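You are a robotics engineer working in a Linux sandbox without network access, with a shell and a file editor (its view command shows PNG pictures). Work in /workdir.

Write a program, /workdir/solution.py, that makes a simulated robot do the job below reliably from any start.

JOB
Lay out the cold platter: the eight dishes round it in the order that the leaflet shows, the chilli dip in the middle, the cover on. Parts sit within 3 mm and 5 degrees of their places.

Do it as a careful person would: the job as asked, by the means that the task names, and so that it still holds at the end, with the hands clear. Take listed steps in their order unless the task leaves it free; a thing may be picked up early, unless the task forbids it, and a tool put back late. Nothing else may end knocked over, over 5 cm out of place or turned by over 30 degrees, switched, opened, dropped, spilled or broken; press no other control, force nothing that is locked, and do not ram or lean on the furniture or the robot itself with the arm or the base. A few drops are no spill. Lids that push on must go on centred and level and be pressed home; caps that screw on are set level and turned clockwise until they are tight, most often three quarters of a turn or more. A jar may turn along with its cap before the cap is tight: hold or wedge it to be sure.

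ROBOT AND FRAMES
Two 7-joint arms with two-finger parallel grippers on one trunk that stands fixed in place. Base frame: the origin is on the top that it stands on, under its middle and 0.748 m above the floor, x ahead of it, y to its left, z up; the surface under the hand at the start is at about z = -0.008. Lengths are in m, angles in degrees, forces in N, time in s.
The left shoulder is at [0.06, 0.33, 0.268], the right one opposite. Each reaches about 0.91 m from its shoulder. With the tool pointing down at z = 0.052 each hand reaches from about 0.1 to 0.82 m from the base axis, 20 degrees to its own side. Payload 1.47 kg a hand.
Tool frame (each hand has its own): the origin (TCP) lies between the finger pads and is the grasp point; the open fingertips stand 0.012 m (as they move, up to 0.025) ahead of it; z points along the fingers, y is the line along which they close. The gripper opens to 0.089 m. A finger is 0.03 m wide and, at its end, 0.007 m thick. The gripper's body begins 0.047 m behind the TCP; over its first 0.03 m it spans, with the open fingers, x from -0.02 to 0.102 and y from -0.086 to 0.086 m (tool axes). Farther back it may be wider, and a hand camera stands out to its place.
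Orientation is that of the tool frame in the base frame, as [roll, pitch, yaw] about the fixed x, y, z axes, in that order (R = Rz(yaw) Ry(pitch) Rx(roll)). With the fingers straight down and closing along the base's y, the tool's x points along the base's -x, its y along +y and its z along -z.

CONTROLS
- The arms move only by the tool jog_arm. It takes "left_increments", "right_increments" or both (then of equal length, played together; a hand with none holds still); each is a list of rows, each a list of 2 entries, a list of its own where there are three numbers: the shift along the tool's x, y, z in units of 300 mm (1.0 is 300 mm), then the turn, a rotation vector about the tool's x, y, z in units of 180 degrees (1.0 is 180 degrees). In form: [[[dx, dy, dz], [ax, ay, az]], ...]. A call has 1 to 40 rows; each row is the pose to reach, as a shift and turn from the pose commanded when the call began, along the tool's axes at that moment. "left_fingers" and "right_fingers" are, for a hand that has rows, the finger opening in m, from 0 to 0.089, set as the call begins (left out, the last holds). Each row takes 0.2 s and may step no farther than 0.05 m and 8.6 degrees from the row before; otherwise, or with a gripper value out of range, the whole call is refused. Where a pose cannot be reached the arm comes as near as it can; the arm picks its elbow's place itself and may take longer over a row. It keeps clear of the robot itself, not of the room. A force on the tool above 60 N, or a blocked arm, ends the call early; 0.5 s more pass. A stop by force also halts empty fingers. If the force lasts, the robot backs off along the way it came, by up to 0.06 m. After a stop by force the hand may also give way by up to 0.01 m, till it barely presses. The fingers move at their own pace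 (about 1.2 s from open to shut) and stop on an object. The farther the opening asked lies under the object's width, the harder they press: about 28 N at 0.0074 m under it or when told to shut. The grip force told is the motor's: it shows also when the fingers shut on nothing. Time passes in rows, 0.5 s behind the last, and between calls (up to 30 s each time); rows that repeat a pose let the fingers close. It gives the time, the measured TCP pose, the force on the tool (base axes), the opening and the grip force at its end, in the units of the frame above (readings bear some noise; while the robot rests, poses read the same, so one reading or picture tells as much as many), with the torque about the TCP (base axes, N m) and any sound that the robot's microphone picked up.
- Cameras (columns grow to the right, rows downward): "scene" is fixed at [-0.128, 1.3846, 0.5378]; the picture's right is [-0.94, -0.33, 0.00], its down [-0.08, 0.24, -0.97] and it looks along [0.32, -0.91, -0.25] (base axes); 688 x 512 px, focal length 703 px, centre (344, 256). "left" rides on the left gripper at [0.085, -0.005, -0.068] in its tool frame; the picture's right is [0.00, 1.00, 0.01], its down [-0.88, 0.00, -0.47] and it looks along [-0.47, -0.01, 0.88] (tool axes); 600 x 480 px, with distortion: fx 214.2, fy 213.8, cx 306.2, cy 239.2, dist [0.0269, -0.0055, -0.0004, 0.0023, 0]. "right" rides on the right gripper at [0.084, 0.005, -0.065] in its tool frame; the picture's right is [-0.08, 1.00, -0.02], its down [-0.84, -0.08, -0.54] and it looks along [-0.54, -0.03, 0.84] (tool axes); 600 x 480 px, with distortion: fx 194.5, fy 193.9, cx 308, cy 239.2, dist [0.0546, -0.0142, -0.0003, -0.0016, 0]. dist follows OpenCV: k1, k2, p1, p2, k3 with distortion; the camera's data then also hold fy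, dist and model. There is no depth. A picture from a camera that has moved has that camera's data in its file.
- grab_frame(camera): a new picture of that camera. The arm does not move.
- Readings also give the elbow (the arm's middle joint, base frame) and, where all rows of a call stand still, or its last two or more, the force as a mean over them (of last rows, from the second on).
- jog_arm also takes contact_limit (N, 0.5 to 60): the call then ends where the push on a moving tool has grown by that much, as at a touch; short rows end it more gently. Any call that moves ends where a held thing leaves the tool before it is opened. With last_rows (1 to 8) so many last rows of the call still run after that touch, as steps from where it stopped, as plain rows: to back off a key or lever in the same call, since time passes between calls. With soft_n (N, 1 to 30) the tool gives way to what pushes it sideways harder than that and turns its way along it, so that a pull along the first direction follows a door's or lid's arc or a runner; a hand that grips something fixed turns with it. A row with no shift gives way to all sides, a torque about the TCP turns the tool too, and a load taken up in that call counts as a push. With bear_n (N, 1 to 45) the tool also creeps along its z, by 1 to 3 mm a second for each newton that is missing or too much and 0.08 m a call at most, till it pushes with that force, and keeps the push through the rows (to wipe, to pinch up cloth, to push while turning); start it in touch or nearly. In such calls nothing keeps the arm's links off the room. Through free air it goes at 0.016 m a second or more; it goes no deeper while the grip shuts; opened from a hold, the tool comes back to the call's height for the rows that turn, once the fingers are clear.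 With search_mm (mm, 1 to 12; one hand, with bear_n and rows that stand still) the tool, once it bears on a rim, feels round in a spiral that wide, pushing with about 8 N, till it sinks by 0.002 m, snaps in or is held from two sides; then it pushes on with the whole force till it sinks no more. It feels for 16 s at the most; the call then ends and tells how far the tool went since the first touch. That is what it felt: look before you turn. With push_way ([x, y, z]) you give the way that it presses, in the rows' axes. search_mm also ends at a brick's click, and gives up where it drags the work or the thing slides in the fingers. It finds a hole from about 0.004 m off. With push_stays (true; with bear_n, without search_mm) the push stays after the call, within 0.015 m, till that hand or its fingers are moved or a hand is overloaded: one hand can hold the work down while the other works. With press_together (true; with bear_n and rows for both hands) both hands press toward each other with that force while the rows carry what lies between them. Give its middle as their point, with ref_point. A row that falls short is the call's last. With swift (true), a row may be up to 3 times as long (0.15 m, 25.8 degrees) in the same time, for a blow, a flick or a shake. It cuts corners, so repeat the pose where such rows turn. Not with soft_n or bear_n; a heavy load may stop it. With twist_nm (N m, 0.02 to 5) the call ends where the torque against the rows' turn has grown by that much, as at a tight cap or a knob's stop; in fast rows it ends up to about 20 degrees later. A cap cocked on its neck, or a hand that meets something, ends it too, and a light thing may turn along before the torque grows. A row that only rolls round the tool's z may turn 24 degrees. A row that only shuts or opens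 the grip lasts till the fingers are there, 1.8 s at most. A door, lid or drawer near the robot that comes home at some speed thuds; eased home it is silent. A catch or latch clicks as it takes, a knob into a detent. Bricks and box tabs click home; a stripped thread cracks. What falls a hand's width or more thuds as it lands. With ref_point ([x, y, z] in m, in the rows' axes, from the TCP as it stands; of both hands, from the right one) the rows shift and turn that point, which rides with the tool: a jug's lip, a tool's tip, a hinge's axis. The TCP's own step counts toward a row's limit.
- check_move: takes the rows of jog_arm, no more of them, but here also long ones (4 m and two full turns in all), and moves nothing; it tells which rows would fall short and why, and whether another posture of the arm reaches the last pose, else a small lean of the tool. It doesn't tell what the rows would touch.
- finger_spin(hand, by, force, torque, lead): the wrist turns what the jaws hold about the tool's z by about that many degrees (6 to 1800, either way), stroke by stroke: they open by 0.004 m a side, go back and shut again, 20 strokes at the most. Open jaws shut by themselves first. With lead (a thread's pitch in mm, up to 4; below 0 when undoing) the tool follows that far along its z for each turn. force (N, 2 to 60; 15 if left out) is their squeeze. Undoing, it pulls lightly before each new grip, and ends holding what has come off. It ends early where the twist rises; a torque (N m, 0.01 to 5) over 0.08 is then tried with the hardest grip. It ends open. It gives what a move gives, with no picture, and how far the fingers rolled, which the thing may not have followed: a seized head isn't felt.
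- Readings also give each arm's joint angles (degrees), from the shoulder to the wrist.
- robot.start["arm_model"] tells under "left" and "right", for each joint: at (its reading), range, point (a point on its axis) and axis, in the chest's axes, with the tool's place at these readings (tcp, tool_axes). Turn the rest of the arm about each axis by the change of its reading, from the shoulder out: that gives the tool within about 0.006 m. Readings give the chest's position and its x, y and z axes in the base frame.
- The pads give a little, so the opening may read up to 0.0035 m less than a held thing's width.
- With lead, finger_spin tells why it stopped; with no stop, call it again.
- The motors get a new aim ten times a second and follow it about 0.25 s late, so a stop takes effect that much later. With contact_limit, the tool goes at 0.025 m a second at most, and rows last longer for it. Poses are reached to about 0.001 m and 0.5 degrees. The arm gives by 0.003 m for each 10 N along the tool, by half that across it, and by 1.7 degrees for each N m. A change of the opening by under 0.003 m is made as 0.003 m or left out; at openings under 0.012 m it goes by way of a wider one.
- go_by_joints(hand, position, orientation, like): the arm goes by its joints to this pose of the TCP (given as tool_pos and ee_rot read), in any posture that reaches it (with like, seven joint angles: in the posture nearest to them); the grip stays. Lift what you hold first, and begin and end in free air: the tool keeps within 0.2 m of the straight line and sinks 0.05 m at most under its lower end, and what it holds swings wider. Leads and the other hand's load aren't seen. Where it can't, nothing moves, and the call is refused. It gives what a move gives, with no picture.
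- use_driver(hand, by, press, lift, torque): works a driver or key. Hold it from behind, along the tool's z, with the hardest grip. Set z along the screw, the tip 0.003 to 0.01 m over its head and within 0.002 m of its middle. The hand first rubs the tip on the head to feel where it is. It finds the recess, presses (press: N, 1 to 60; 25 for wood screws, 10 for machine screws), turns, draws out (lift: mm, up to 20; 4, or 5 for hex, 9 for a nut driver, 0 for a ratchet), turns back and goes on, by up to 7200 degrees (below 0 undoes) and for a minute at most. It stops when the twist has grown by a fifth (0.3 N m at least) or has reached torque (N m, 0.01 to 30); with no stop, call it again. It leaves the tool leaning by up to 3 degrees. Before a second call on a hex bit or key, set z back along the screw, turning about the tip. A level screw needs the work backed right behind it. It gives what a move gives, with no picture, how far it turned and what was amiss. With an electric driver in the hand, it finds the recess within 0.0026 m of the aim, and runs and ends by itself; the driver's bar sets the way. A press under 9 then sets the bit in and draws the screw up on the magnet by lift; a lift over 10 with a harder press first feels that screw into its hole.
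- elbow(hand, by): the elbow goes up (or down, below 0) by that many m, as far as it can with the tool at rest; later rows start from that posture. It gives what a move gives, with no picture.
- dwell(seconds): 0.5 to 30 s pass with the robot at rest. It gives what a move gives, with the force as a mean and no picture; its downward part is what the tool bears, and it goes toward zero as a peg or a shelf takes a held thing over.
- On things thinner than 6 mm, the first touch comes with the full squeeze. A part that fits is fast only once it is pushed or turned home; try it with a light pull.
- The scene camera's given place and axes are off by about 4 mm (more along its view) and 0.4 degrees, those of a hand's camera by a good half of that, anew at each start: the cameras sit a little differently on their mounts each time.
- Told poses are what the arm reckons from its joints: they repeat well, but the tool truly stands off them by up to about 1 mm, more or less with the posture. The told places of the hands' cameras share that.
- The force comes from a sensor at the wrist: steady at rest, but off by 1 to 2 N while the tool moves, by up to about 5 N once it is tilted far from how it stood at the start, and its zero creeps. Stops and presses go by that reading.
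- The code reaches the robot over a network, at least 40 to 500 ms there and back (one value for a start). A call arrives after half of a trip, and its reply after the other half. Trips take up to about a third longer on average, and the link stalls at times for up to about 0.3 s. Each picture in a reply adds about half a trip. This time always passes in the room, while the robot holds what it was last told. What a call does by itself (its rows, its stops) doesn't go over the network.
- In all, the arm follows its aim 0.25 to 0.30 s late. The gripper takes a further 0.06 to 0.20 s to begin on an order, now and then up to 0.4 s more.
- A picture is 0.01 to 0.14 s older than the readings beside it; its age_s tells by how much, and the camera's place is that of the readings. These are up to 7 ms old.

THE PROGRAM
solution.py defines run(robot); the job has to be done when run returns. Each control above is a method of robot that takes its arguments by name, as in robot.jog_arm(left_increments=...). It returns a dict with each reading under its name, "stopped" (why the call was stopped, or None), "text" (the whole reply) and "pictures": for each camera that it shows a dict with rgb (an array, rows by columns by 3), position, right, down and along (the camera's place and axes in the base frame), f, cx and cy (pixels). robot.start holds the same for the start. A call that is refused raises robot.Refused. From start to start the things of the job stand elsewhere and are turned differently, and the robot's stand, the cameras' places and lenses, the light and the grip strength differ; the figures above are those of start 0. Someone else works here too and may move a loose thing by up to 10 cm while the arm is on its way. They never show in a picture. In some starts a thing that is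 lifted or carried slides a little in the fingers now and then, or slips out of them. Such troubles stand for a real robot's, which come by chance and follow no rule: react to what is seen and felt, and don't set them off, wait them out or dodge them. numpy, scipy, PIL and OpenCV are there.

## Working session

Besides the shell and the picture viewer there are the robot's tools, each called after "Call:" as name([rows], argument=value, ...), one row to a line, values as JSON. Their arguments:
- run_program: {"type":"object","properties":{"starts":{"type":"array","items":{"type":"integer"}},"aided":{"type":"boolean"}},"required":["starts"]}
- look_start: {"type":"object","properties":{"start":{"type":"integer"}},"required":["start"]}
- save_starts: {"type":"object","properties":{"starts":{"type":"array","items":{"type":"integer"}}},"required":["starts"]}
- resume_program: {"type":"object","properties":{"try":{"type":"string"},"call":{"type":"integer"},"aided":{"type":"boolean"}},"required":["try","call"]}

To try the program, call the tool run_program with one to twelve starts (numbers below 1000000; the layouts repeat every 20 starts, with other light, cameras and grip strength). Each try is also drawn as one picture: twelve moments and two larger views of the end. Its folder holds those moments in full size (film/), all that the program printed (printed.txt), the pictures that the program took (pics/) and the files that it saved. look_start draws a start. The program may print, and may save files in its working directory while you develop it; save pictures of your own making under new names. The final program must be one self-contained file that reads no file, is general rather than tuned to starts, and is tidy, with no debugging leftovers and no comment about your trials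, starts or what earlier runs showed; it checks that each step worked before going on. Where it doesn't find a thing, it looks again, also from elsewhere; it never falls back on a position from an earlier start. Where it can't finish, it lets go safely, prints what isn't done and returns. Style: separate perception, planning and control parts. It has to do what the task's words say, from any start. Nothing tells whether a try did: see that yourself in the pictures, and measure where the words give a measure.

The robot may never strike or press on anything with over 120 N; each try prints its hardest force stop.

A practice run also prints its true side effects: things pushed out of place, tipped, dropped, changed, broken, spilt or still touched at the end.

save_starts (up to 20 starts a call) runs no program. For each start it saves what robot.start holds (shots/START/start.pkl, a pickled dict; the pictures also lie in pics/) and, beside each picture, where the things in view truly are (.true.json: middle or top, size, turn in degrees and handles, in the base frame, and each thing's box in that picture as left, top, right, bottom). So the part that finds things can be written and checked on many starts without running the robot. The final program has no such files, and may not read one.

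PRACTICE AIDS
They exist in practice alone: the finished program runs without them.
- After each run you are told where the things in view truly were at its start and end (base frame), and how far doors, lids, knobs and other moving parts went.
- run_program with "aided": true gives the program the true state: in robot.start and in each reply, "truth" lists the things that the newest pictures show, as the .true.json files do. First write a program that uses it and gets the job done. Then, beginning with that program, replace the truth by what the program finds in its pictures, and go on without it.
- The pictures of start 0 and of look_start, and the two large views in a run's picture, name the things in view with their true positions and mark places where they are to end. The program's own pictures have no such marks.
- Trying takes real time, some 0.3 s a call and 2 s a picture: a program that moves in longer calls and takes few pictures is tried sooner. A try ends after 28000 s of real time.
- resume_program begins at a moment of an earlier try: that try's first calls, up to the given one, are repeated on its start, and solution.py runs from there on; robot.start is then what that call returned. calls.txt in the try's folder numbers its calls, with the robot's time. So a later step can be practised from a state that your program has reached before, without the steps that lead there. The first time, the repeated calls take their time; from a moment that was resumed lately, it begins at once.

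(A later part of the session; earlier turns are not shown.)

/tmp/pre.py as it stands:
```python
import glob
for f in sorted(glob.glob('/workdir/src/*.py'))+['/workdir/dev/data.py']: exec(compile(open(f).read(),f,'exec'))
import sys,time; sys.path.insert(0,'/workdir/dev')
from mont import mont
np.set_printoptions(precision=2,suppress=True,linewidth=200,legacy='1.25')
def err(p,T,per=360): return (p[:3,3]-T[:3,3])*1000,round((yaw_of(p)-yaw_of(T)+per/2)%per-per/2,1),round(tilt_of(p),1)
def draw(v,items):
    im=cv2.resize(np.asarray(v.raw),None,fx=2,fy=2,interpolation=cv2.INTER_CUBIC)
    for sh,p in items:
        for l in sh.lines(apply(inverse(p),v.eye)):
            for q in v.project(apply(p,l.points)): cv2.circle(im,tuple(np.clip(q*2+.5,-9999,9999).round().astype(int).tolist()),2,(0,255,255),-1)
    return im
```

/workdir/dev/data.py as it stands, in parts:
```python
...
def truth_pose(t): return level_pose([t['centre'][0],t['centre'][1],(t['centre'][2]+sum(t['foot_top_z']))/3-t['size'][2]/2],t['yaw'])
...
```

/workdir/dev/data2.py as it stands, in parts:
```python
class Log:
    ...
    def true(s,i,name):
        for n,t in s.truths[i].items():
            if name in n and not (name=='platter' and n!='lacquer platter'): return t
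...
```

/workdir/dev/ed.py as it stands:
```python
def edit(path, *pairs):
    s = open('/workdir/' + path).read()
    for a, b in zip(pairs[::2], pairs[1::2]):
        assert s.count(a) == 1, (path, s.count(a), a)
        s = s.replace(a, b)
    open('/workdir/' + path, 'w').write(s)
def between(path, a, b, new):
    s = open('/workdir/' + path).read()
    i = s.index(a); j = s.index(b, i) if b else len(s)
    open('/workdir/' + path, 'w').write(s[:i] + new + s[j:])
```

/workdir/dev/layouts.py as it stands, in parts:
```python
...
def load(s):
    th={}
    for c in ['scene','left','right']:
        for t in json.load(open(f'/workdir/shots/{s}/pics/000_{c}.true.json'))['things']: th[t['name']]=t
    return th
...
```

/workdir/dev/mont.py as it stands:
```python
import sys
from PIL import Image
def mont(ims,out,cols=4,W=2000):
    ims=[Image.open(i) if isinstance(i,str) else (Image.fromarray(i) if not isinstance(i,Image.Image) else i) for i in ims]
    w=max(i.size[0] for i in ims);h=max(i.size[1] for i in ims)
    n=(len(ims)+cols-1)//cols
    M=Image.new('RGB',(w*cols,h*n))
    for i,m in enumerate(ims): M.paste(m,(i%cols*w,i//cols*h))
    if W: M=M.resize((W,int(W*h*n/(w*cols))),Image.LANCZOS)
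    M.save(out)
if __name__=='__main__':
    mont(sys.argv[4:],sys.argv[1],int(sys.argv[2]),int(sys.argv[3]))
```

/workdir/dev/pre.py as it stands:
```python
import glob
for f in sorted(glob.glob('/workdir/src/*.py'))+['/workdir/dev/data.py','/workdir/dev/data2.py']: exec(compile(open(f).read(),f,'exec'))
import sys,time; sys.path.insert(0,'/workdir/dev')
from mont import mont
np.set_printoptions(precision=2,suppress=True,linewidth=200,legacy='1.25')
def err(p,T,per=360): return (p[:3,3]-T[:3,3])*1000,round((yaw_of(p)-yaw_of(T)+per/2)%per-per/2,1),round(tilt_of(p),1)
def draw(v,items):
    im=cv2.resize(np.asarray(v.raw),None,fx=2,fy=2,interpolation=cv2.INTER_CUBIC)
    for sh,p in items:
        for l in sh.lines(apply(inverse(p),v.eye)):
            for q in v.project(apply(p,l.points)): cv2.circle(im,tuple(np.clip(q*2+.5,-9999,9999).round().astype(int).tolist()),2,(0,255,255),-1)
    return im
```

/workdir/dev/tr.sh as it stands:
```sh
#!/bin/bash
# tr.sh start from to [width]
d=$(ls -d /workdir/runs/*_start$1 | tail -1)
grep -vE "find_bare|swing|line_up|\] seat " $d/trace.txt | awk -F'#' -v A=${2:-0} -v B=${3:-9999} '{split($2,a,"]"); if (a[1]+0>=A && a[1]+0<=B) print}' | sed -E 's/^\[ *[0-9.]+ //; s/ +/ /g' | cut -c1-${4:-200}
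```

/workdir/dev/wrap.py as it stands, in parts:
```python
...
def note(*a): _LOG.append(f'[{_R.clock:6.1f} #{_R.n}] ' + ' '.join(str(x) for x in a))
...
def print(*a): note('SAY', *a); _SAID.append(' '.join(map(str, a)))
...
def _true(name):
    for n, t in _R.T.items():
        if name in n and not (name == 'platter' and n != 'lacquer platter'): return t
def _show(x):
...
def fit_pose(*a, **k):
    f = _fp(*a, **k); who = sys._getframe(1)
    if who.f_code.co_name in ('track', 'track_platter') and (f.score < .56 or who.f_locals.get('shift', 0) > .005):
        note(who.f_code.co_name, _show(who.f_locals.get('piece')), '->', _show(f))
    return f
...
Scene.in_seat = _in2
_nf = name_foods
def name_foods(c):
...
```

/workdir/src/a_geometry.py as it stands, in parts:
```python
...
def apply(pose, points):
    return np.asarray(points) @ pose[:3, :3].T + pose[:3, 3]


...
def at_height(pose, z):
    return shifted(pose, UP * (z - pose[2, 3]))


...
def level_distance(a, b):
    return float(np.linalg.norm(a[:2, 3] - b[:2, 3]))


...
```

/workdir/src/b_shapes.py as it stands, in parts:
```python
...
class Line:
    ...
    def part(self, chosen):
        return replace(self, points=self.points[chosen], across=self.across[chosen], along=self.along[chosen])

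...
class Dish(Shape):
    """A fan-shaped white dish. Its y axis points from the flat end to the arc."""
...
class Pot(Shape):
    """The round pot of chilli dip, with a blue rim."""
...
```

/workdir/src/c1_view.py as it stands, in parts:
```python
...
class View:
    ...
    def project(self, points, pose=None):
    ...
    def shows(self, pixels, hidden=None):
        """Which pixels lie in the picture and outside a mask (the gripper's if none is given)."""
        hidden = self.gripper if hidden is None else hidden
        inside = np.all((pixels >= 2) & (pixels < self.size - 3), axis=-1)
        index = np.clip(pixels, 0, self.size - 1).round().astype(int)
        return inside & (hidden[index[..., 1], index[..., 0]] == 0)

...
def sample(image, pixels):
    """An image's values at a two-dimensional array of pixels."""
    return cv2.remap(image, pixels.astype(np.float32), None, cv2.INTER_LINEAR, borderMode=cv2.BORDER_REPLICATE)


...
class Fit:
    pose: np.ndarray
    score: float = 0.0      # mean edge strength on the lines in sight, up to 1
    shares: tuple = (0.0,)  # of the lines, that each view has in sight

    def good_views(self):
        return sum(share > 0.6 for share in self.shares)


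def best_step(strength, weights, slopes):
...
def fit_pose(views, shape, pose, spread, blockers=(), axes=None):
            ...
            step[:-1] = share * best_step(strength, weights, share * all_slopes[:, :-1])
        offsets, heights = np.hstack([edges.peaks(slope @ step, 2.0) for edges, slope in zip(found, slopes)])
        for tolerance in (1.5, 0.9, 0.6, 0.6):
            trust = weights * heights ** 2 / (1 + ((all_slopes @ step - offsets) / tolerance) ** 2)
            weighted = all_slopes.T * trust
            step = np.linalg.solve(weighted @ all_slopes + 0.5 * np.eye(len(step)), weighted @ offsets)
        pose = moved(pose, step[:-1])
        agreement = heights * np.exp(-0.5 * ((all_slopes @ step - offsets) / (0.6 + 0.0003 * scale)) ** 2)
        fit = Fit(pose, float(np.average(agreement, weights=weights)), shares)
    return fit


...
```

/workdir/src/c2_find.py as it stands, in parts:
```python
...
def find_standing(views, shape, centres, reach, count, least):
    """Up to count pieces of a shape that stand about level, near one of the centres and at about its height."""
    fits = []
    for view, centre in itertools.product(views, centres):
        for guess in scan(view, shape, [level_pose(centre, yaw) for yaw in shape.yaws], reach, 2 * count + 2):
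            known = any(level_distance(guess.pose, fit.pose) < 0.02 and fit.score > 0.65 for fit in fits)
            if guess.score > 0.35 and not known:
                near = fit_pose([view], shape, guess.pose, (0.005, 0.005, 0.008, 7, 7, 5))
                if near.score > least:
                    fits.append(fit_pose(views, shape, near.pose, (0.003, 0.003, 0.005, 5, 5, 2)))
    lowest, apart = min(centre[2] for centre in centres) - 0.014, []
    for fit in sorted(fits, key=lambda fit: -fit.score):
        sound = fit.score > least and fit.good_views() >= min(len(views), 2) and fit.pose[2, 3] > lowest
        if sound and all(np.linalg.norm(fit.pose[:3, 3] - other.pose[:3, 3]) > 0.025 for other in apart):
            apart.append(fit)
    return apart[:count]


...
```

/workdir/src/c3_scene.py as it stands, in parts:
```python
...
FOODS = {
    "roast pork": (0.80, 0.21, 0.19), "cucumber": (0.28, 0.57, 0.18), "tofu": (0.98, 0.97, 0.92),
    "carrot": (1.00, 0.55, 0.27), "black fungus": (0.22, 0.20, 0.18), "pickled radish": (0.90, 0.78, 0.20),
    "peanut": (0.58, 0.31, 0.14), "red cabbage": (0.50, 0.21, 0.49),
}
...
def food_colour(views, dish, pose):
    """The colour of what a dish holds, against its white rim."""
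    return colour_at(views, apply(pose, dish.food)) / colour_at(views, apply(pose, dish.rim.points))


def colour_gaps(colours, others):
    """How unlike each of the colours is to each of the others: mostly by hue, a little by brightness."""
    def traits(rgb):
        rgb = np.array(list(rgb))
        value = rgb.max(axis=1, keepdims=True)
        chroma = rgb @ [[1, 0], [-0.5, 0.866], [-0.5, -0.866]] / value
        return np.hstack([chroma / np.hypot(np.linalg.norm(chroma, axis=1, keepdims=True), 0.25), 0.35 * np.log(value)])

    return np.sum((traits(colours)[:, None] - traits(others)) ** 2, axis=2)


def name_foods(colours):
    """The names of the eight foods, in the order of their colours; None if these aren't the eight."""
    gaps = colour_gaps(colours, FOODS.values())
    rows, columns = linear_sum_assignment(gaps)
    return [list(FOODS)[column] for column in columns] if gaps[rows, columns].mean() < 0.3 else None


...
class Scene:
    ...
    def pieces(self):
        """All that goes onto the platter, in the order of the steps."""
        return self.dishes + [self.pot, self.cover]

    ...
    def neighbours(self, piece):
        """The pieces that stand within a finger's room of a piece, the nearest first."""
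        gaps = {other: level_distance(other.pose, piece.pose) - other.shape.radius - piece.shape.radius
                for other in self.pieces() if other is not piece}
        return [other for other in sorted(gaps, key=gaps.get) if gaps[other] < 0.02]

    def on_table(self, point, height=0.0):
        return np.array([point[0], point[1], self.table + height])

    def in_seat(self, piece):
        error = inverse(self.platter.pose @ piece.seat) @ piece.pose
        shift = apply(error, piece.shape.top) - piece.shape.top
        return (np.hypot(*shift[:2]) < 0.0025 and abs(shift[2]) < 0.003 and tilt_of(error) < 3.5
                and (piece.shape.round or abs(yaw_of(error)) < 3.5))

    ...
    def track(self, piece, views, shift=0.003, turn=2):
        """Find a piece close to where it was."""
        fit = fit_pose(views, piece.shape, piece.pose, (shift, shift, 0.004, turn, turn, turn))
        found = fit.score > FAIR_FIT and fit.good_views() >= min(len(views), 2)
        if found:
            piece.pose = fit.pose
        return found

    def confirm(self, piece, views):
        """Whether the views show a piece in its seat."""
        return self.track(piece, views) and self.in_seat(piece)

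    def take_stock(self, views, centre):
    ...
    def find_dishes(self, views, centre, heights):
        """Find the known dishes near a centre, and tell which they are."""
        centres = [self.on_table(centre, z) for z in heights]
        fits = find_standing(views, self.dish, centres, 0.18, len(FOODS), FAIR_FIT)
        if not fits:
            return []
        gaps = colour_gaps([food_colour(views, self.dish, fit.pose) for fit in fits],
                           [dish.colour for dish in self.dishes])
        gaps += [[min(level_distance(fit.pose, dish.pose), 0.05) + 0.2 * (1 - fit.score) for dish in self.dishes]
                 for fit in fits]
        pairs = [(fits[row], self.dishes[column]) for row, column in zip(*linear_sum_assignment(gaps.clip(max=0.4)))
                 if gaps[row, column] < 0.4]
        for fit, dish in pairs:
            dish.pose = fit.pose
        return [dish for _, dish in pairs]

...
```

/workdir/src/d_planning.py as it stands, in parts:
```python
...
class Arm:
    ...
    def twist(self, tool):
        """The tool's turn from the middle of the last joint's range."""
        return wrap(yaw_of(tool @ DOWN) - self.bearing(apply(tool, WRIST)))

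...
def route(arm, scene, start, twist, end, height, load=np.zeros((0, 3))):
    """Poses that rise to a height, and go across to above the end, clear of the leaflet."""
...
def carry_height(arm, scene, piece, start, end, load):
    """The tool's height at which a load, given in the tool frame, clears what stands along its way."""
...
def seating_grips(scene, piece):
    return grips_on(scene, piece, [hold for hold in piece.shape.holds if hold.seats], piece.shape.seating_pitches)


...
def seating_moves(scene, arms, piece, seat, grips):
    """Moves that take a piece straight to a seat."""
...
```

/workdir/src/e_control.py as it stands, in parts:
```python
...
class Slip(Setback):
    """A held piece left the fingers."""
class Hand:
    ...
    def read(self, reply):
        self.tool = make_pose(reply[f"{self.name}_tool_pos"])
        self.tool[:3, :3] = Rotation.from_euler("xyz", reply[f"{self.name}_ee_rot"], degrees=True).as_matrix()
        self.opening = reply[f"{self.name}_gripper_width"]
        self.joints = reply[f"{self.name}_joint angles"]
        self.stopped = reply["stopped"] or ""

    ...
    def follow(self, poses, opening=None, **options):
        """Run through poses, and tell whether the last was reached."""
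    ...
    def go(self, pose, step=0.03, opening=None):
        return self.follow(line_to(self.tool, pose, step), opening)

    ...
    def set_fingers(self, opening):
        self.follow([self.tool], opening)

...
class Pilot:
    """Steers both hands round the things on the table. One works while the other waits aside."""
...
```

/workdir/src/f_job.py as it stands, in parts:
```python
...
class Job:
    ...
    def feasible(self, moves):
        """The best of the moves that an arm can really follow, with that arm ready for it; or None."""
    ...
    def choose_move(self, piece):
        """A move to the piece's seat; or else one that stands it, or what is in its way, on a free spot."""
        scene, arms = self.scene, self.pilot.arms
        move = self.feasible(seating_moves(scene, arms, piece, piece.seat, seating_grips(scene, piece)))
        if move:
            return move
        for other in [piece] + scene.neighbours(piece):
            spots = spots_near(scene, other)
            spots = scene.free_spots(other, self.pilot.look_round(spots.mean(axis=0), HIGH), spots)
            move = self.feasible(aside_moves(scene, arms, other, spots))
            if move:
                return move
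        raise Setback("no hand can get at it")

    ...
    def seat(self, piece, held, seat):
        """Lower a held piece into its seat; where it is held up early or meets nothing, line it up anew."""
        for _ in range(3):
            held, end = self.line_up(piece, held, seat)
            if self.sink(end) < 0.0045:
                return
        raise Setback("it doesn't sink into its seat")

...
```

Call:
run_program(starts=[108,116,118], aided=true)

```text
start 108: the program ran to its end; ended at 464 s after 242 calls; force stops 0; side effects: none; picture: runs/015_start108/film.png
truly, at the start (base frame, m): lacquer platter middle [0.362, -0.182, 0.0], turned 68.0 degrees; roast pork dish middle [0.221, 0.037, 0.008], turned -48.0 degrees; cucumber dish middle [0.367, 0.245, 0.008], turned -16.0 degrees; tofu dish middle [0.401, 0.061, 0.008], turned 168.0 degrees; carrot dish middle [0.302, 0.046, 0.008], turned 97.0 degrees; black fungus dish middle [0.208, 0.217, 0.008], turned -143.0 degrees; pickled radish dish middle [0.295, 0.235, 0.008], turned -80.0 degrees; peanut dish middle [0.229, 0.127, 0.008], turned -156.0 degrees; red cabbage dish middle [0.38, 0.162, 0.008], turned -166.0 degrees; chilli dip pot middle [0.314, 0.116, 0.011], turned 0.0 degrees; platter cover middle [0.393, -0.515, 0.025], turned 107.0 degrees; brown tray middle [0.301, 0.131, -0.004], turned -84.0 degrees; cold platter leaflet middle [0.67, -0.349, 0.123], turned -77.0 degrees
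truly, at the end (base frame, m): lacquer platter middle [0.363, -0.182, 0.0], turned 68.0 degrees; roast pork dish middle [0.39, -0.118, 0.012], turned -22.0 degrees; cucumber dish middle [0.427, -0.156, 0.012], turned -67.0 degrees; tofu dish middle [0.427, -0.208, 0.012], turned -112.0 degrees; carrot dish middle [0.39, -0.246, 0.012], turned -157.0 degrees; black fungus dish middle [0.337, -0.245, 0.012], turned 158.0 degrees; pickled radish dish middle [0.3, -0.208, 0.012], turned 113.0 degrees; peanut dish middle [0.3, -0.157, 0.012], turned 68.0 degrees; red cabbage dish middle [0.336, -0.118, 0.012], turned 23.0 degrees; chilli dip pot middle [0.363, -0.182, 0.015], turned -38.0 degrees; platter cover middle [0.363, -0.182, 0.033], turned 159.0 degrees
OK [1.3 0.  0. ] clock 464 calls 242 cpu 23 platter is laid out and covered.

start 116: the program ran to its end; ended at 595 s after 335 calls; force stops 0; side effects: none; picture: runs/015_start116/film.png
truly, at the start (base frame, m): lacquer platter middle [0.332, -0.229, 0.009], turned -120.0 degrees; roast pork dish middle [0.274, 0.148, 0.017], turned -103.0 degrees; cucumber dish middle [0.273, 0.23, 0.017], turned -174.0 degrees; tofu dish middle [0.263, 0.03, 0.017], turned 90.0 degrees; carrot dish middle [0.354, 0.035, 0.017], turned 21.0 degrees; black fungus dish middle [0.428, 0.007, 0.017], turned -65.0 degrees; pickled radish dish middle [0.424, 0.113, 0.017], turned 60.0 degrees; peanut dish middle [0.437, 0.218, 0.017], turned -128.0 degrees; red cabbage dish middle [0.355, 0.223, 0.017], turned -128.0 degrees; chilli dip pot middle [0.337, 0.108, 0.021], turned -22.0 degrees; platter cover middle [0.23, -0.555, 0.035], turned -65.0 degrees; cold platter leaflet middle [0.604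, -0.399, 0.131], turned -93.0 degrees; brown tray middle [0.352, 0.126, 0.005], turned -94.0 degrees; jug middle [0.86, -0.258, 0.175], turned -88.0 degrees
truly, at the end (base frame, m): lacquer platter middle [0.332, -0.229, 0.009], turned -120.0 degrees; roast pork dish middle [0.352, -0.298, 0.022], turned -165.0 degrees; cucumber dish middle [0.296, -0.292, 0.022], turned 150.0 degrees; tofu dish middle [0.262, -0.247, 0.022], turned 106.0 degrees; carrot dish middle [0.27, -0.192, 0.022], turned 61.0 degrees; black fungus dish middle [0.314, -0.159, 0.022], turned 15.0 degrees; pickled radish dish middle [0.369, -0.166, 0.022], turned -30.0 degrees; peanut dish middle [0.403, -0.208, 0.022], turned -75.0 degrees; red cabbage dish middle [0.396, -0.264, 0.022], turned -120.0 degrees; chilli dip pot middle [0.333, -0.229, 0.025], turned -66.0 degrees; platter cover middle [0.333, -0.229, 0.044], turned -6.0 degrees
OK [2.6 1.  0.4] clock 595 calls 335 cpu 36 roast pork: there is no room for the fingers|tofu: it isn't where it was|pickled radish: it isn't where it was|platter is laid out and covered.

start 118: the program ran to its end; ended at 648 s after 349 calls; force stops 0; side effects: none; picture: runs/015_start118/film.png
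truly, at the start (base frame, m): lacquer platter middle [0.372, -0.18, 0.007], turned 157.0 degrees; roast pork dish middle [0.26, 0.04, 0.015], turned -115.0 degrees; cucumber dish middle [0.192, 0.209, 0.015], turned 38.0 degrees; tofu dish middle [0.112, 0.175, 0.015], turned -57.0 degrees; carrot dish middle [0.281, 0.153, 0.015], turned 34.0 degrees; black fungus dish middle [0.254, 0.238, 0.015], turned -123.0 degrees; pickled radish dish middle [0.135, 0.106, 0.015], turned 158.0 degrees; peanut dish middle [0.18, 0.014, 0.015], turned -18.0 degrees; red cabbage dish middle [0.344, 0.071, 0.015], turned 100.0 degrees; chilli dip pot middle [0.208, 0.121, 0.018], turned -62.0 degrees; platter cover middle [0.549, -0.511, 0.032], turned 111.0 degrees; brown tray middle [0.218, 0.129, 0.004], turned -64.0 degrees; cold platter leaflet middle [0.736, -0.189, 0.13], turned -58.0 degrees
truly, at the end (base frame, m): lacquer platter middle [0.395, -0.119, 0.007], turned 159.0 degrees; roast pork dish middle [0.367, -0.057, 0.019], turned 24.0 degrees; cucumber dish middle [0.42, -0.056, 0.019], turned -21.0 degrees; tofu dish middle [0.457, -0.09, 0.019], turned -66.0 degrees; carrot dish middle [0.458, -0.144, 0.019], turned -111.0 degrees; black fungus dish middle [0.423, -0.181, 0.019], turned -155.0 degrees; pickled radish dish middle [0.372, -0.182, 0.019], turned 159.0 degrees; peanut dish middle [0.334, -0.147, 0.019], turned 114.0 degrees; red cabbage dish middle [0.332, -0.096, 0.019], turned 70.0 degrees; chilli dip pot middle [0.395, -0.119, 0.022], turned -113.0 degrees; platter cover middle [0.395, -0.12, 0.039], turned 150.0 degrees
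OK [1.5 1.  0.1] clock 648 calls 349 cpu 43 carrot: it isn't where it was|platter is laid out and covered.
```

```bash
cd /workdir && cat > dev/odd.sh <<'E'
#!/bin/bash
# odd.sh RUNPREFIX : unusual events
for d in /workdir/runs/$1_*; do echo "== $(basename $d) sinks: $(grep -E "feel True|\] seat " $d/trace.txt | sed -E 's/.*feel True \[ *[-0-9.]+ +[-0-9.]+ +([-0-9.]+) *\].*/\1/; s/.*\] seat .*/|/' | tr '\n' ' ')"
grep -E "out of reach|fall short|STOP|REFUSED|sound|SAY (The [a-z ]*:|Stopped)|in_seat.*False" $d/trace.txt | sed -E 's/^\[ *[0-9.]+ //; s/ +/ /g; s/jog_arm .*\] (left|right) hand out of reach, approached as far as the arm can/\1 OOR/; s/\) (right|left)[_ ].*//' | cut -c1-${2:-150}; done
E
chmod +x dev/odd.sh; dev/odd.sh 015; dev/tr.sh 116 0 999 230 | grep -B1 "isn't where"
```

```text
== 015_start108 sinks: 23.7 8. 7.7 4.3 | 4.7 | 4.9 | 6.2 | 9.1 5.9 | 6. | 5.4 | 8.6 5.5 | 7.7 7.7 7.7 | 6.1 | 
#123] check_move left hand would fall short: row 17, 28, 29, 30, 31, 32 (row 17: the arm would meet the robot's body; short by 0.022 m and 0.0 degrees
== 015_start116 sinks: 23.9 7. 4.4 | 10.2 10.9 8.8 | 7.3 | 4.5 | 7.5 | 8.6 8.4 4.5 | 4.9 | 8.8 5.3 | 6.9 | 6.5 | 
#70] SAY The roast pork: there is no room for the fingers; looking again.
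#157] SAY The tofu: it isn't where it was; looking again.
#219] SAY The pickled radish: it isn't where it was; looking again.
== 015_start118 sinks: 29.2 24.8 3.6 | 8.2 4.6 | 8.8 4.6 | 4.6 | 4.8 | 4.9 | 5.1 | 5. | 6.9 | 6.9 | 
#197] SAY The carrot: it isn't where it was; looking again.
#157] track tofu:<[262.6 29.5 2. ] y90.2 t0.6> true[0.27, 0.056, 0.017] 90.0 t0 -> Fit(0.39,1,<[271.5 39.7 3.8] y89.5 t13.2>)
#157] SAY The tofu: it isn't where it was; looking again.
--
#219] track pickled radish:<[418.5 199. 16. ] y-126.9 t6.9> true[0.424, 0.113, 0.017] 60.0 t0 -> Fit(0.30,1,<[413.3 193.9 22.2] y-122.3 t15.3>)
#219] SAY The pickled radish: it isn't where it was; looking again.
```

```bash
cd /workdir; dev/tr.sh 116 157 219 700 | grep "find_standing\|find_again"; python3 - <<'E'
import re,glob
# all fits returned by find_standing that float above the tray/platter
for f in sorted(glob.glob('/workdir/runs/01[345]_*/trace.txt')):
    hi=[]
    for l in open(f):
        if 'find_standing' in l:
            fs=[(float(a),int(b),float(c.split()[2]),float(t)) for a,b,c,t in re.findall(r'Fit\(([\d.]+),(\d),<\[([^\]]*)\] y[-\d.]+ t([\d.]+)',l)]
            hi+=[x for x in fs if x[1]>1 and (x[2]>9 or x[0]<.55)]
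    if hi: print(f.split('/')[3],hi)
E
```

```text
#163] find_standing [] -> [Fit(0.87,2,<[355. 222.2 1.2] y-128.4 t0.4>), Fit(0.86,3,<[353.5 34.2 1.8] y21.4 t0.9>), Fit(0.83,2,<[435.6 216.9 1.6] y-128.1 t0.3>), Fit(0.82,3,<[271.1 58.5 1.7] y90.3 t0.4>), Fit(0.77,2,<[426.8 6.7 1.9] y-64.3 t0.5>), Fit(0.46,2,<[338.2 206.1 17.2] y-129.3 t5.8>), Fit(0.44,2,<[418.5 199. 16. ] y-126.9 t6.9>), Fit(0.42,2,<[348.3 165.7 39.4] y-128.3 t5.3>)] 1.9s
#163] find_standing [] -> [Fit(0.65,3,<[336.4 106.5 2.1] y-0.0 t0.8>)] 0.5s
#163] find_again [tofu:<[271.1 58.5 1.7] y90.3 t0.4> true[0.271, 0.059, 0.017] 90.0 t0] -> True 2.4s
013_start112 [(0.59, 2, 17.1, 1.0), (0.47, 2, 28.0, 10.8)]
014_start108 [(0.48, 3, 24.5, 12.9), (0.47, 3, 31.1, 10.2), (0.57, 3, 16.9, 6.4), (0.49, 3, 32.3, 11.4), (0.47, 3, 24.8, 13.0), (0.57, 3, 16.4, 5.9), (0.57, 3, 16.6, 6.1), (0.47, 3, 25.1, 13.4), (0.47, 3, 30.2, 8.9)]
014_start111 [(0.51, 2, 24.4, 4.1), (0.48, 2, 21.6, 5.7)]
014_start116 [(0.45, 2, 19.8, 5.1), (0.43, 2, 32.4, 10.0)]
015_start116 [(0.43, 2, 21.2, 5.2), (0.45, 2, 21.4, 5.9), (0.46, 2, 17.2, 5.8), (0.44, 2, 16.0, 6.9), (0.42, 2, 39.4, 5.3)]
015_start118 [(0.46, 2, 29.7, 4.9), (0.55, 2, 17.2, 4.8), (0.47, 2, 26.0, 4.6)]
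```

```bash
cd /workdir && cat dev/mkcal.py && python3 - <<'E'
import sys; sys.path.insert(0,'dev')
from ed import edit, between
p='src/c1_view.py'
edit(p,'''    shares: tuple = (0.0,)  # of the lines, that each view has in sight

    def good_views(self):
        return sum(share > 0.6 for share in self.shares)
''','''    shares: tuple = (0.0,)  # of the lines, that each view has in sight
    scores: tuple = (0.0,)  # in each view

    def good_views(self):
        return sum(share > 0.6 and score > 0.38 for share, score in zip(self.shares, self.scores))
''',
'''        fit = Fit(pose, float(np.average(agreement, weights=weights)), shares)
''','''        in_view = [weights * np.concatenate([np.full(len(edges.points), edges.view is view) for edges in found])
                   for view in views]
        score, *scores = (float(part @ agreement / max(part.sum(), 1)) for part in [weights] + in_view)
        fit = Fit(pose, score, shares, tuple(scores))
''')
E
python3 dev/mkcal.py 2>&1 | tail -3
```

```text
exec(open('/workdir/dev/pre.py').read())
import re,os
for d in sorted(glob.glob('/workdir/runs/0[0-9][0-9]_*')):
    if not os.path.exists(d+'/trace.txt') or os.path.exists(d+'/cal.pkl'): continue
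    L=Log(d); lines=open(d+'/trace.txt').read().split('\n'); idx=[]; sets=[]; table=None
    for l in lines:
        if 'find_bare_platter' in l: idx.append(int(re.search(r'#(\d+)',l)[1]))
        if '] calibrate' in l: sets.append(idx[-6:])
        if 'touch_hub' in l: table=float(l.split('->')[1].split()[0])
    corr={h:np.eye(4) for h in L.mount}; scale=None; last={}
    for s in sets: last[L.view(s[0]).hand]=s
    for h in ('right','left'):
        if h not in last: continue
        vs=[L.view(i,False) for i in last[h]]; fits=[find_bare_platter(v,np.array(L.true(v.i,'platter')['centre'])*(1,1,0),.13) for v in vs]
        if scale is None: scale=calibrate(vs,fits)[2]
        corr[h]=calibrate(vs,fits,table,scale)[0]
    print(L.name,'scale',round(scale,4),round(L.scale,4),'table',table,round(L.table,4))
    pickle.dump((corr,scale,table),open(d+'/cal.pkl','wb')); pickle.dump(last,open(d+'/calviews.pkl','wb'))
015_start108 scale 0.9471 0.9501 table None -0.0098
015_start116 scale 1.0009 0.9995 table None -0.001
015_start118 scale 0.9399 0.9389 table None -0.0027
```

```bash
cd /workdir && sed -i "s/if 'touch_hub' in l:/if 'touch_hub' in l or 'feel_table' in l:/" dev/mkcal.py && rm -f runs/01[2345]_*/cal.pkl && python3 dev/mkcal.py 2>&1 | awk '{printf "%s ds %.4f dz %.1f; ", $1,$3-$4,($6-$7)*1000}'; echo; nproc
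cat > dev/t_ghost.py <<'E'
exec(open('/workdir/dev/pre.py').read())
import re,multiprocessing as mp
cv2.setNumThreads(1)
Fit.good_views=lambda s: sum(x>.6 for x in s.shares)
def one(d):
    L=Log(d); dish=Dish(L.scale); real=[];ghost=[];col=[]; stock=None
    for l in open(d+'/trace.txt'):
        m=re.search(r'#(\d+)',l)
        if not m: continue
        i=int(m[1])
        if 'name_foods' in l:
            k=[int(x) for x in re.search(r'margin [\d.]+ \[([\d ]+)\]',l)[1].split()]; c=eval(l[l.index('[['):]); stock={list(FOODS)[a]:b for a,b in zip(k,c)}
        if '] find_again' in l:
            vs=[L.view(j) for j in [j for j in L.frames if j<=i][-3:]]
            if np.linalg.norm(vs[0].eye-vs[2].eye)<.02: continue
            c=np.mean([v.eye for v in vs],0)
            for sh,names,n in ((dish,FOODS,8),(Pot(L.scale),['chilli'],1)):
              for f in find_standing(vs,sh,[np.array([c[0],c[1],L.table+z]) for z in (.004,.02,.035)],.18,n,.42):
                ok=min(np.linalg.norm(apply(f.pose,sh.middle)-L.true(i,n)['centre']) for n in names)<.008
                (real if ok else ghost).append((round(f.score,2),round(sorted(s*(h>.6) for s,h in zip(f.scores,f.shares))[-2],2)))
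        m=re.search(r'\] pick \[([a-z ]+):',l)
        if m and m[1] in FOODS:
            v=L.view([j for j in L.frames if j<=i][-1]); f=fit_pose([v],dish,truth_pose(L.true(v.i,m[1])),(.005,.005,.004,3,3,3))
            g=dict(zip(stock,colour_gaps([food_colour([v],dish,f.pose)],stock.values())[0])); own=g.pop(m[1]); o=min(g,key=g.get)
            col.append((round(g[o]-own,3),round(own,3),m[1],o))
    return real,ghost,col
with mp.Pool(4) as p: R=p.map(one,sorted(glob.glob('/workdir/runs/01[345]_*')))
real,ghost,col=(sum(x,[]) for x in zip(*R))
print(len(real),sorted(real,key=lambda x:x[1])[:12]); print(len(ghost),sorted(ghost,key=lambda x:-x[1])[:20]); print(len(col),sorted(col)[:8],max(c[1] for c in col))
E
time python3 dev/t_ghost.py
```

```text
012_start112 ds 0.0045 dz -1.2; 013_start102 ds -0.0024 dz -0.9; 013_start104 ds 0.0039 dz -0.7; 013_start106 ds 0.0004 dz -0.4; 013_start112 ds 0.0013 dz -1.2; 014_start108 ds -0.0046 dz -0.2; 014_start109 ds 0.0020 dz -0.5; 014_start110 ds -0.0014 dz 0.3; 014_start111 ds 0.0009 dz -0.5; 014_start113 ds 0.0046 dz -0.8; 014_start114 ds 0.0027 dz -0.4; 014_start115 ds 0.0022 dz -0.3; 014_start116 ds 0.0015 dz -1.0; 014_start117 ds 0.0026 dz -0.8; 014_start118 ds -0.0005 dz -0.5; 014_start119 ds 0.0031 dz 0.0; 015_start108 ds -0.0030 dz -0.7; 015_start116 ds 0.0014 dz -1.0; 015_start118 ds 0.0010 dz -0.4; 
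2
103 [(0.6, 0.54), (0.63, 0.59), (0.63, 0.59), (0.58, 0.6), (0.65, 0.61), (0.67, 0.64), (0.7, 0.65), (0.68, 0.65), (0.64, 0.65), (0.68, 0.66), (0.7, 0.67), (0.79, 0.67)]
9 [(0.46, 0.46), (0.46, 0.41), (0.45, 0.41), (0.49, 0.37), (0.44, 0.35), (0.42, 0.34), (0.51, 0.3), (0.46, 0.23), (0.47, 0.16)]
152 [(0.002, 0.017, 'carrot', 'peanut'), (0.004, 0.017, 'carrot', 'peanut'), (0.005, 0.006, 'carrot', 'peanut'), (0.007, 0.009, 'carrot', 'peanut'), (0.015, 0.021, 'carrot', 'peanut'), (0.016, 0.02, 'carrot', 'peanut'), (0.019, 0.021, 'roast pork', 'carrot'), (0.022, 0.015, 'roast pork', 'carrot')] 0.073
real	1m27.085s
user	2m48.172s
sys	0m3.462s
```

```bash
cd /workdir && cat > dev/t_col.py <<'E'
exec(open('/workdir/dev/pre.py').read())
import re,multiprocessing as mp
cv2.setNumThreads(1)
def one(d):
    L=Log(d); dish=Dish(L.scale); out=[]; groups=[]
    for l in open(d+'/trace.txt'):
        m=re.search(r'#(\d+)',l)
        if not m: continue
        i=int(m[1]); fr=[j for j in L.frames if j<=i]
        if '] assign_pockets' in l: groups.append(('stock',fr[-3:],list(FOODS)))
        if '] find_again' in l: groups.append(('again',fr[-3:],list(FOODS)))
        m=re.search(r'\] pick \[([a-z ]+):',l)
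        if m and m[1] in FOODS: groups.append(('pick',fr[-1:],[m[1]]))
        if '] choose_move [chilli' in l: groups.append(('review',fr[-3:],list(FOODS)))
    for kind,fr,names in groups:
        vs=[L.view(j) for j in fr]
        for n in names:
            f=fit_pose(vs,dish,truth_pose(L.true(fr[-1],n)),(.003,.003,.003,2,2,2))
            if f.score>.5 and f.good_views()>=min(2,len(vs)):
                def px(pts):
                    return [sample(v.rgb,v.project(apply(f.pose,pts))[None])[0][v.shows(v.project(apply(f.pose,pts)))] for v in vs]
                out.append((L.name,kind,n,vs[0].hand,px(dish.food),px(dish.rim.points)))
    return out
with mp.Pool(2) as p: R=sum(p.map(one,sorted(glob.glob('/workdir/runs/01[345]_*')+glob.glob('/workdir/runs/009_*10[0135]'))),[])
pickle.dump(R,open('/tmp/col.pkl','wb')); print(len(R))
E
python3 dev/t_col.py; cat > /tmp/c2.py <<'E'
exec(open('/workdir/dev/pre.py').read())
R=pickle.load(open('/tmp/col.pkl','rb'))
for pf,pr in ((50,50),(70,50),(70,75),(80,80)):
    C=np.array([(np.percentile(np.vstack(r[4]),pf,axis=0)+.01)/(np.percentile(np.vstack(r[5]),pr,axis=0)+.01) for r in R])
    print(pf,pr)
    for n in ('carrot','peanut','roast pork','pickled radish'):
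        for kind in ('stock','pick','review'):
            c=np.array([x for x,r in zip(C,R) if r[2]==n and r[1]==kind]); hue=np.degrees(np.arctan2(.866*(c[:,1]-c[:,2]),c[:,0]-.5*(c[:,1]+c[:,2])))
            if n in('carrot','peanut') or pf==50: print('  ',n,kind,len(c),'R',np.percentile(c[:,0],(0,50,100)),'G',np.percentile(c[:,1],(0,50,100)),'B',np.percentile(c[:,2],(0,50,100)),'hue',np.percentile(hue,(0,50,100)).round())
E
python3 /tmp/c2.py
```

```text
845
50 50
   carrot stock 21 R [0.81 0.96 1.08] G [0.48 0.52 0.65] B [0.06 0.27 0.47] hue [ 8. 22. 32.]
   carrot pick 22 R [0.79 0.95 1.03] G [0.38 0.52 0.58] B [0.02 0.25 0.39] hue [15. 23. 33.]
   carrot review 22 R [0.85 0.95 1.02] G [0.47 0.52 0.61] B [0.15 0.24 0.53] hue [ 7. 23. 30.]
   peanut stock 22 R [0.43 0.55 0.63] G [0.27 0.32 0.41] B [0.1  0.14 0.25] hue [15. 25. 34.]
   peanut pick 21 R [0.36 0.49 0.55] G [0.2  0.27 0.34] B [0.04 0.1  0.2 ] hue [16. 28. 34.]
   peanut review 22 R [0.43 0.53 0.63] G [0.26 0.31 0.38] B [0.09 0.13 0.28] hue [18. 28. 33.]
   roast pork stock 21 R [0.49 0.68 0.91] G [0.14 0.18 0.58] B [0.04 0.17 0.53] hue [-7.  3. 14.]
   roast pork pick 26 R [0.46 0.62 0.79] G [0.07 0.16 0.26] B [0.03 0.1  0.25] hue [-8.  6. 15.]
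   roast pork review 22 R [0.61 0.72 0.95] G [0.18 0.24 0.35] B [0.1  0.19 0.38] hue [-6.  6. 16.]
   pickled radish stock 22 R [0.83 0.96 1.04] G [0.7  0.8  0.91] B [0.02 0.19 0.41] hue [40. 49. 56.]
   pickled radish pick 24 R [0.75 0.93 1.04] G [0.62 0.81 0.88] B [0.02 0.13 0.25] hue [46. 51. 56.]
   pickled radish review 22 R [0.84 0.97 1.05] G [0.76 0.84 0.88] B [0.05 0.24 0.52] hue [42. 51. 56.]
70 50
   carrot stock 21 R [0.9  1.01 1.11] G [0.51 0.57 0.69] B [0.1  0.32 0.52] hue [ 7. 21. 31.]
   carrot pick 22 R [0.83 0.97 1.06] G [0.4  0.55 0.61] B [0.03 0.31 0.47] hue [12. 21. 32.]
   carrot review 22 R [0.9  1.   1.05] G [0.49 0.57 0.65] B [0.19 0.29 0.56] hue [ 7. 22. 28.]
   peanut stock 22 R [0.5  0.61 0.69] G [0.33 0.38 0.46] B [0.15 0.2  0.31] hue [15. 24. 34.]
   peanut pick 21 R [0.43 0.57 0.63] G [0.25 0.33 0.4 ] B [0.07 0.17 0.28] hue [15. 27. 34.]
   peanut review 22 R [0.51 0.6  0.71] G [0.31 0.37 0.44] B [0.14 0.19 0.34] hue [17. 26. 32.]
70 75
   carrot stock 21 R [0.82 0.97 1.06] G [0.48 0.54 0.63] B [0.1  0.29 0.49] hue [ 7. 20. 31.]
   carrot pick 22 R [0.81 0.93 1.02] G [0.39 0.52 0.59] B [0.03 0.3  0.46] hue [12. 20. 33.]
   carrot review 22 R [0.86 0.95 1.01] G [0.48 0.54 0.61] B [0.18 0.28 0.53] hue [ 7. 22. 29.]
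   peanut stock 22 R [0.47 0.58 0.66] G [0.31 0.35 0.44] B [0.14 0.19 0.28] hue [15. 24. 33.]
   peanut pick 21 R [0.39 0.55 0.62] G [0.23 0.32 0.39] B [0.06 0.16 0.28] hue [15. 27. 34.]
   peanut review 22 R [0.45 0.56 0.66] G [0.3  0.35 0.42] B [0.14 0.18 0.32] hue [17. 26. 32.]
80 80
   carrot stock 21 R [0.85 0.99 1.05] G [0.48 0.55 0.66] B [0.13 0.37 0.48] hue [ 7. 20. 29.]
   carrot pick 22 R [0.83 0.94 1.03] G [0.4  0.54 0.61] B [0.04 0.33 0.52] hue [ 9. 19. 32.]
   carrot review 22 R [0.87 0.97 1.04] G [0.49 0.55 0.65] B [0.23 0.33 0.54] hue [ 7. 21. 28.]
   peanut stock 22 R [0.5  0.61 0.71] G [0.33 0.38 0.46] B [0.17 0.22 0.27] hue [13. 23. 33.]
   peanut pick 21 R [0.43 0.59 0.66] G [0.26 0.37 0.43] B [0.08 0.19 0.31] hue [14. 26. 34.]
   peanut review 22 R [0.48 0.59 0.7 ] G [0.33 0.38 0.45] B [0.17 0.2  0.35] hue [16. 26. 32.]
```

```bash
cd /workdir && cat > /tmp/c3.py <<'E'
exec(open('/workdir/dev/pre.py').read())
R=pickle.load(open('/tmp/col.pkl','rb'))
def tr(rgb,w,k):
    rgb=np.array(list(rgb)); v=rgb.max(1,keepdims=True); ch=rgb@[[1,0],[-.5,.866],[-.5,-.866]]/v
    return np.hstack([ch/np.hypot(np.linalg.norm(ch,axis=1,keepdims=True),.25),w*np.log(v+k)])
for pf in (50,70):
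  C=[(np.percentile(np.vstack(r[4]),pf,axis=0)+.01)/(np.percentile(np.vstack(r[5]),pf,axis=0)+.01) for r in R]
  S={}
  for r,c in zip(R,C):
    if r[1]=='stock': S.setdefault(r[0],{})[r[2]]=c
  for w,k in ((.35,0),(.7,0),(1,0),(1.5,.3)):
    out=[]
    for r,c in zip(R,C):
        if r[1]!='stock' and r[2] in S[r[0]]:
            g=dict(zip(S[r[0]],((tr([c],w,k)-tr(S[r[0]].values(),w,k))**2).sum(1))); own=g.pop(r[2]); o=min(g,key=g.get)
            out.append((round(g[o]-own,3),round(own,3),r[2][-6:],o[-6:],r[1]))
    print(pf,w,k,sorted(out)[:3],'own max',sorted(out,key=lambda x:-x[1])[:2])
  print({n:np.median([c for r,c in zip(R,C) if r[2]==n],0).round(2).tolist() for n in FOODS})
E
python3 /tmp/c3.py
```

```text
50 0.35 0 [(0.001, 0.018, 'carrot', 'peanut', 'again'), (0.001, 0.019, 'carrot', 'peanut', 'pick'), (0.002, 0.017, 'carrot', 'peanut', 'pick')] own max [(0.097, 0.212, 'fungus', 'tofu', 'again'), (0.061, 0.202, 'fungus', 'tofu', 'again')]
50 0.7 0 [(0.01, 0.022, 'carrot', 'peanut', 'pick'), (0.03, 0.034, 'carrot', 'peanut', 'pick'), (0.031, 0.032, 't pork', 'peanut', 'pick')] own max [(0.24, 0.365, 'fungus', 'peanut', 'again'), (0.199, 0.35, 'fungus', 'peanut', 'again')]
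50 1 0 [(-0.016, 0.231, 't pork', 'carrot', 'again'), (0.016, 0.049, 't pork', 'peanut', 'pick'), (0.016, 0.051, 't pork', 'peanut', 'pick')] own max [(0.183, 0.578, 'fungus', 'peanut', 'again'), (0.157, 0.555, 'fungus', 'peanut', 'again')]
50 1.5 0.3 [(-0.019, 0.234, 't pork', 'carrot', 'again'), (0.012, 0.056, 'carrot', 'peanut', 'pick'), (0.015, 0.05, 't pork', 'peanut', 'pick')] own max [(0.35, 0.292, 'fungus', 'peanut', 'again'), (0.308, 0.279, 'fungus', 'peanut', 'again')]
{'roast pork': [0.6800000071525574, 0.20000000298023224, 0.1599999964237213], 'cucumber': [0.27000001072883606, 0.5099999904632568, 0.1899999976158142], 'tofu': [0.9700000286102295, 0.949999988079071, 0.8799999952316284], 'carrot': [0.949999988079071, 0.5199999809265137, 0.25999999046325684], 'black fungus': [0.20000000298023224, 0.1599999964237213, 0.14000000059604645], 'pickled radish': [0.949999988079071, 0.8100000023841858, 0.20000000298023224], 'peanut': [0.5299999713897705, 0.3100000023841858, 0.14000000059604645], 'red cabbage': [0.4099999964237213, 0.1899999976158142, 0.4399999976158142]}
70 0.35 0 [(-0.017, 0.223, 'fungus', 'tofu', 'again'), (0.005, 0.021, 'carrot', 'peanut', 'pick'), (0.005, 0.021, 'carrot', 'peanut', 'pick')] own max [(-0.017, 0.223, 'fungus', 'tofu', 'again'), (0.036, 0.209, 'cumber', 'tofu', 'again')]
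70 0.7 0 [(0.023, 0.012, 'carrot', 'peanut', 'pick'), (0.032, 0.143, 't pork', 'carrot', 'again'), (0.033, 0.028, 'carrot', 'peanut', 'pick')] own max [(0.402, 0.351, 'fungus', 'peanut', 'again'), (0.398, 0.229, 'fungus', 'peanut', 'again')]
70 1 0 [(-0.092, 0.267, 't pork', 'carrot', 'again'), (0.013, 0.105, 't pork', 'peanut', 'pick'), (0.018, 0.047, 't pork', 'peanut', 'pick')] own max [(0.327, 0.528, 'fungus', 'abbage', 'again'), (0.414, 0.378, 'fungus', 'peanut', 'again')]
70 1.5 0.3 [(-0.101, 0.276, 't pork', 'carrot', 'again'), (-0.001, 0.119, 't pork', 'peanut', 'pick'), (0.017, 0.049, 't pork', 'peanut', 'pick')] own max [(0.473, 0.312, 'fungus', 'abbage', 'again'), (-0.101, 0.276, 't pork', 'carrot', 'again')]
{'roast pork': [0.6899999976158142, 0.2199999988079071, 0.18000000715255737], 'cucumber': [0.28999999165534973, 0.5299999713897705, 0.23000000417232513], 'tofu': [1.0, 0.9800000190734863, 0.8999999761581421], 'carrot': [0.9599999785423279, 0.5400000214576721, 0.3100000023841858], 'black fungus': [0.23999999463558197, 0.20000000298023224, 0.18000000715255737], 'pickled radish': [0.949999988079071, 0.8100000023841858, 0.25999999046325684], 'peanut': [0.5699999928474426, 0.3499999940395355, 0.1899999976158142], 'red cabbage': [0.44999998807907104, 0.23000000417232513, 0.49000000953674316]}
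```

```bash
cd /workdir && python3 - <<'E'
import sys; sys.path.insert(0,'dev')
from ed import edit, between
p='src/c2_find.py'
edit(p,'''        if sound and all(np.linalg.norm(fit.pose[:3, 3] - other.pose[:3, 3]) > 0.025 for other in apart):
            apart.append(fit)
''','''        # A piece's edges also give weaker fits that float over it; only a strong fit may lie on top of another.
        room = 0.025 if fit.score > 0.62 else 0.05
        if sound and all(np.linalg.norm(fit.pose[:3, 3] - other.pose[:3, 3]) > room for other in apart):
            apart.append(fit)
''')
p='src/c3_scene.py'
edit(p,'''def colour_gaps(colours, others):
    """How unlike each of the colours is to each of the others: mostly by hue, a little by brightness."""''',
'''def colour_gaps(colours, others, weight):
    """How unlike each of the colours is to each of the others: by hue and, with that weight, by brightness."""''',
'''        return np.hstack([chroma / np.hypot(np.linalg.norm(chroma, axis=1, keepdims=True), 0.25), 0.35 * np.log(value)])
''','''        hue = chroma / np.hypot(np.linalg.norm(chroma, axis=1, keepdims=True), 0.25)
        return np.hstack([hue, weight * np.log(value)])
''',
'colour_gaps(colours, FOODS.values())','colour_gaps(colours, FOODS.values(), 0.35)',
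'''    def confirm(self, piece, views):
        """Whether the views show a piece in its seat."""
        return self.track(piece, views) and self.in_seat(piece)
''','''    def unlikeness(self, views, pose):
        """For each known dish, how much less it looks like the dish at a pose than the best match does."""
        gaps = colour_gaps([food_colour(views, self.dish, pose)], [dish.colour for dish in self.dishes], 0.7)[0]
        return dict(zip(self.dishes, gaps - gaps.min()))

    def confirm(self, piece, views):
        """Whether the views show a piece, and no other, in its seat."""
        return (self.track(piece, views) and self.in_seat(piece)
                and (piece not in self.dishes or self.unlikeness(views, piece.pose)[piece] < 0.05))
''',
'''    def on_table(self''','''    def intruders(self, piece):
        """The loose pieces that lie in the way at a piece's seat."""
        return [other for other in self.pieces() if other is not piece and not other.seated
                and level_distance(other.pose, self.platter.pose @ piece.seat) < other.shape.radius]

    def on_table(self''')
between(p,'        gaps = colour_gaps([food_colour(views, self.dish, fit.pose) for fit in fits],','        for fit, dish in pairs:','''        gaps = np.array([[gap + min(level_distance(fit.pose, dish.pose), 0.05) + 0.1 * (1 - fit.score)
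                          for dish, gap in self.unlikeness(views, fit.pose).items()] for fit in fits])
        pairs = [(fits[row], self.dishes[column]) for row, column in zip(*linear_sum_assignment(gaps.clip(max=0.14)))
                 if gaps[row, column] < 0.14]
''')
p='src/f_job.py'
edit(p,'''        scene, arms = self.scene, self.pilot.arms
        move = self.feasible(seating_moves(scene, arms, piece, piece.seat, seating_grips(scene, piece)))
        if move:
            return move
        for other in [piece] + scene.neighbours(piece):
''','''        scene, arms, intruders = self.scene, self.pilot.arms, self.scene.intruders(piece)
        if not intruders:
            move = self.feasible(seating_moves(scene, arms, piece, piece.seat, seating_grips(scene, piece)))
            if move:
                return move
        for other in intruders or [piece] + scene.neighbours(piece):
''')
E
cat > dev/drops.py <<'E'

# ---- test of the recovery: the harness lets go of pieces on their way ----
_carry = Pilot.carry; _dropped = set(); _rng = np.random.default_rng()
def _carry2(s, piece, held, end):
    h = s.hand
    if piece.name in _dropped or level_distance(h.tool, end) < .1: return _carry(s, piece, held, end)
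    _dropped.add(piece.name)
    if _rng.random() > (.45 if piece in s.scene.dishes else .8): return _carry(s, piece, held, end)
    load = apply(held, piece.shape.body); height = carry_height(h.arm, s.scene, piece, h.tool, end, load)
    h.go(at_height(h.tool, height), .015)
    poses = route(h.arm, s.scene, h.tool, h.twist(), end, height, load)
    h.follow(poses[:_rng.integers(1, len(poses) + 1)])
    h.set_fingers(h.opening + .012); h.follow([h.tool] * 3)
    note('DROP', _show(piece), _true(piece.name)['foot_top_z'])
    raise Slip('drop')
Pilot.carry = _carry2
E
dev/build.sh dev/wrap.py dev/drops.py
```

```text
1909 solution.py
```

Call:
run_program(starts=[121], aided=true)

```text
start 121: the program ran to its end; ended at 69 s after 28 calls; force stops 0; side effects: none; picture: runs/016_start121/film.png
truly, at the start (base frame, m): lacquer platter middle [0.346, -0.018, 0.003], turned -106.0 degrees; roast pork dish middle [0.496, 0.281, 0.012], turned 114.0 degrees; cucumber dish middle [0.41, 0.173, 0.012], turned 36.0 degrees; tofu dish middle [0.431, 0.357, 0.012], turned -131.0 degrees; carrot dish middle [0.345, 0.366, 0.012], turned 121.0 degrees; black fungus dish middle [0.497, 0.169, 0.012], turned -106.0 degrees; pickled radish dish middle [0.519, 0.359, 0.012], turned 121.0 degrees; peanut dish middle [0.325, 0.176, 0.012], turned -110.0 degrees; red cabbage dish middle [0.325, 0.285, 0.012], turned -164.0 degrees; chilli dip pot middle [0.427, 0.256, 0.015], turned -157.0 degrees; platter cover middle [0.274, -0.303, 0.029], turned -47.0 degrees; cold platter leaflet middle [0.583, -0.313, 0.126], turned -92.0 degrees; brown tray middle [0.417, 0.263, 0.0], turned -93.0 degrees; jug middle [0.879, -0.142, 0.167], turned -110.0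 degrees
truly, at the end (base frame, m): lacquer platter middle [0.346, -0.018, 0.003], turned -106.0 degrees; roast pork dish middle [0.496, 0.281, 0.012], turned 114.0 degrees; cucumber dish middle [0.41, 0.173, 0.012], turned 36.0 degrees; tofu dish middle [0.431, 0.357, 0.012], turned -131.0 degrees; carrot dish middle [0.345, 0.366, 0.012], turned 121.0 degrees; black fungus dish middle [0.497, 0.169, 0.012], turned -106.0 degrees; pickled radish dish middle [0.519, 0.359, 0.012], turned 121.0 degrees; peanut dish middle [0.325, 0.176, 0.012], turned -110.0 degrees; red cabbage dish middle [0.325, 0.285, 0.012], turned -164.0 degrees; chilli dip pot middle [0.427, 0.256, 0.015], turned -157.0 degrees; platter cover middle [0.274, -0.303, 0.029], turned -47.0 degrees; cold platter leaflet middle [0.583, -0.313, 0.126], turned -92.0 degrees
lution.py", line 1543, in read_leaflet
    scene.order = read_order(view, leaflet)
                  ~~~~~~~~~~^^^^^^^^^^^^^^^
  File "solution.py", line 1841, in g
    t = time.process_time(); r = f(*a, **k)
                                 ~^^^^^^^^^
  File "solution.py", line 772, in read_order
    return name_foods([colour_at([view], points) / colour_at([view], paper) for points in foods])
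  File "solution.py", line 1867, in name_foods
    g = colour_gaps(c, FOODS.values()); r, k = linear_sum_assignment(g); alt = []
TypeError: colour_gaps() missing 1 required positional argument: 'weight'

FAIL [346.4 148.    8.1] clock 68 calls 28 cpu 10
```

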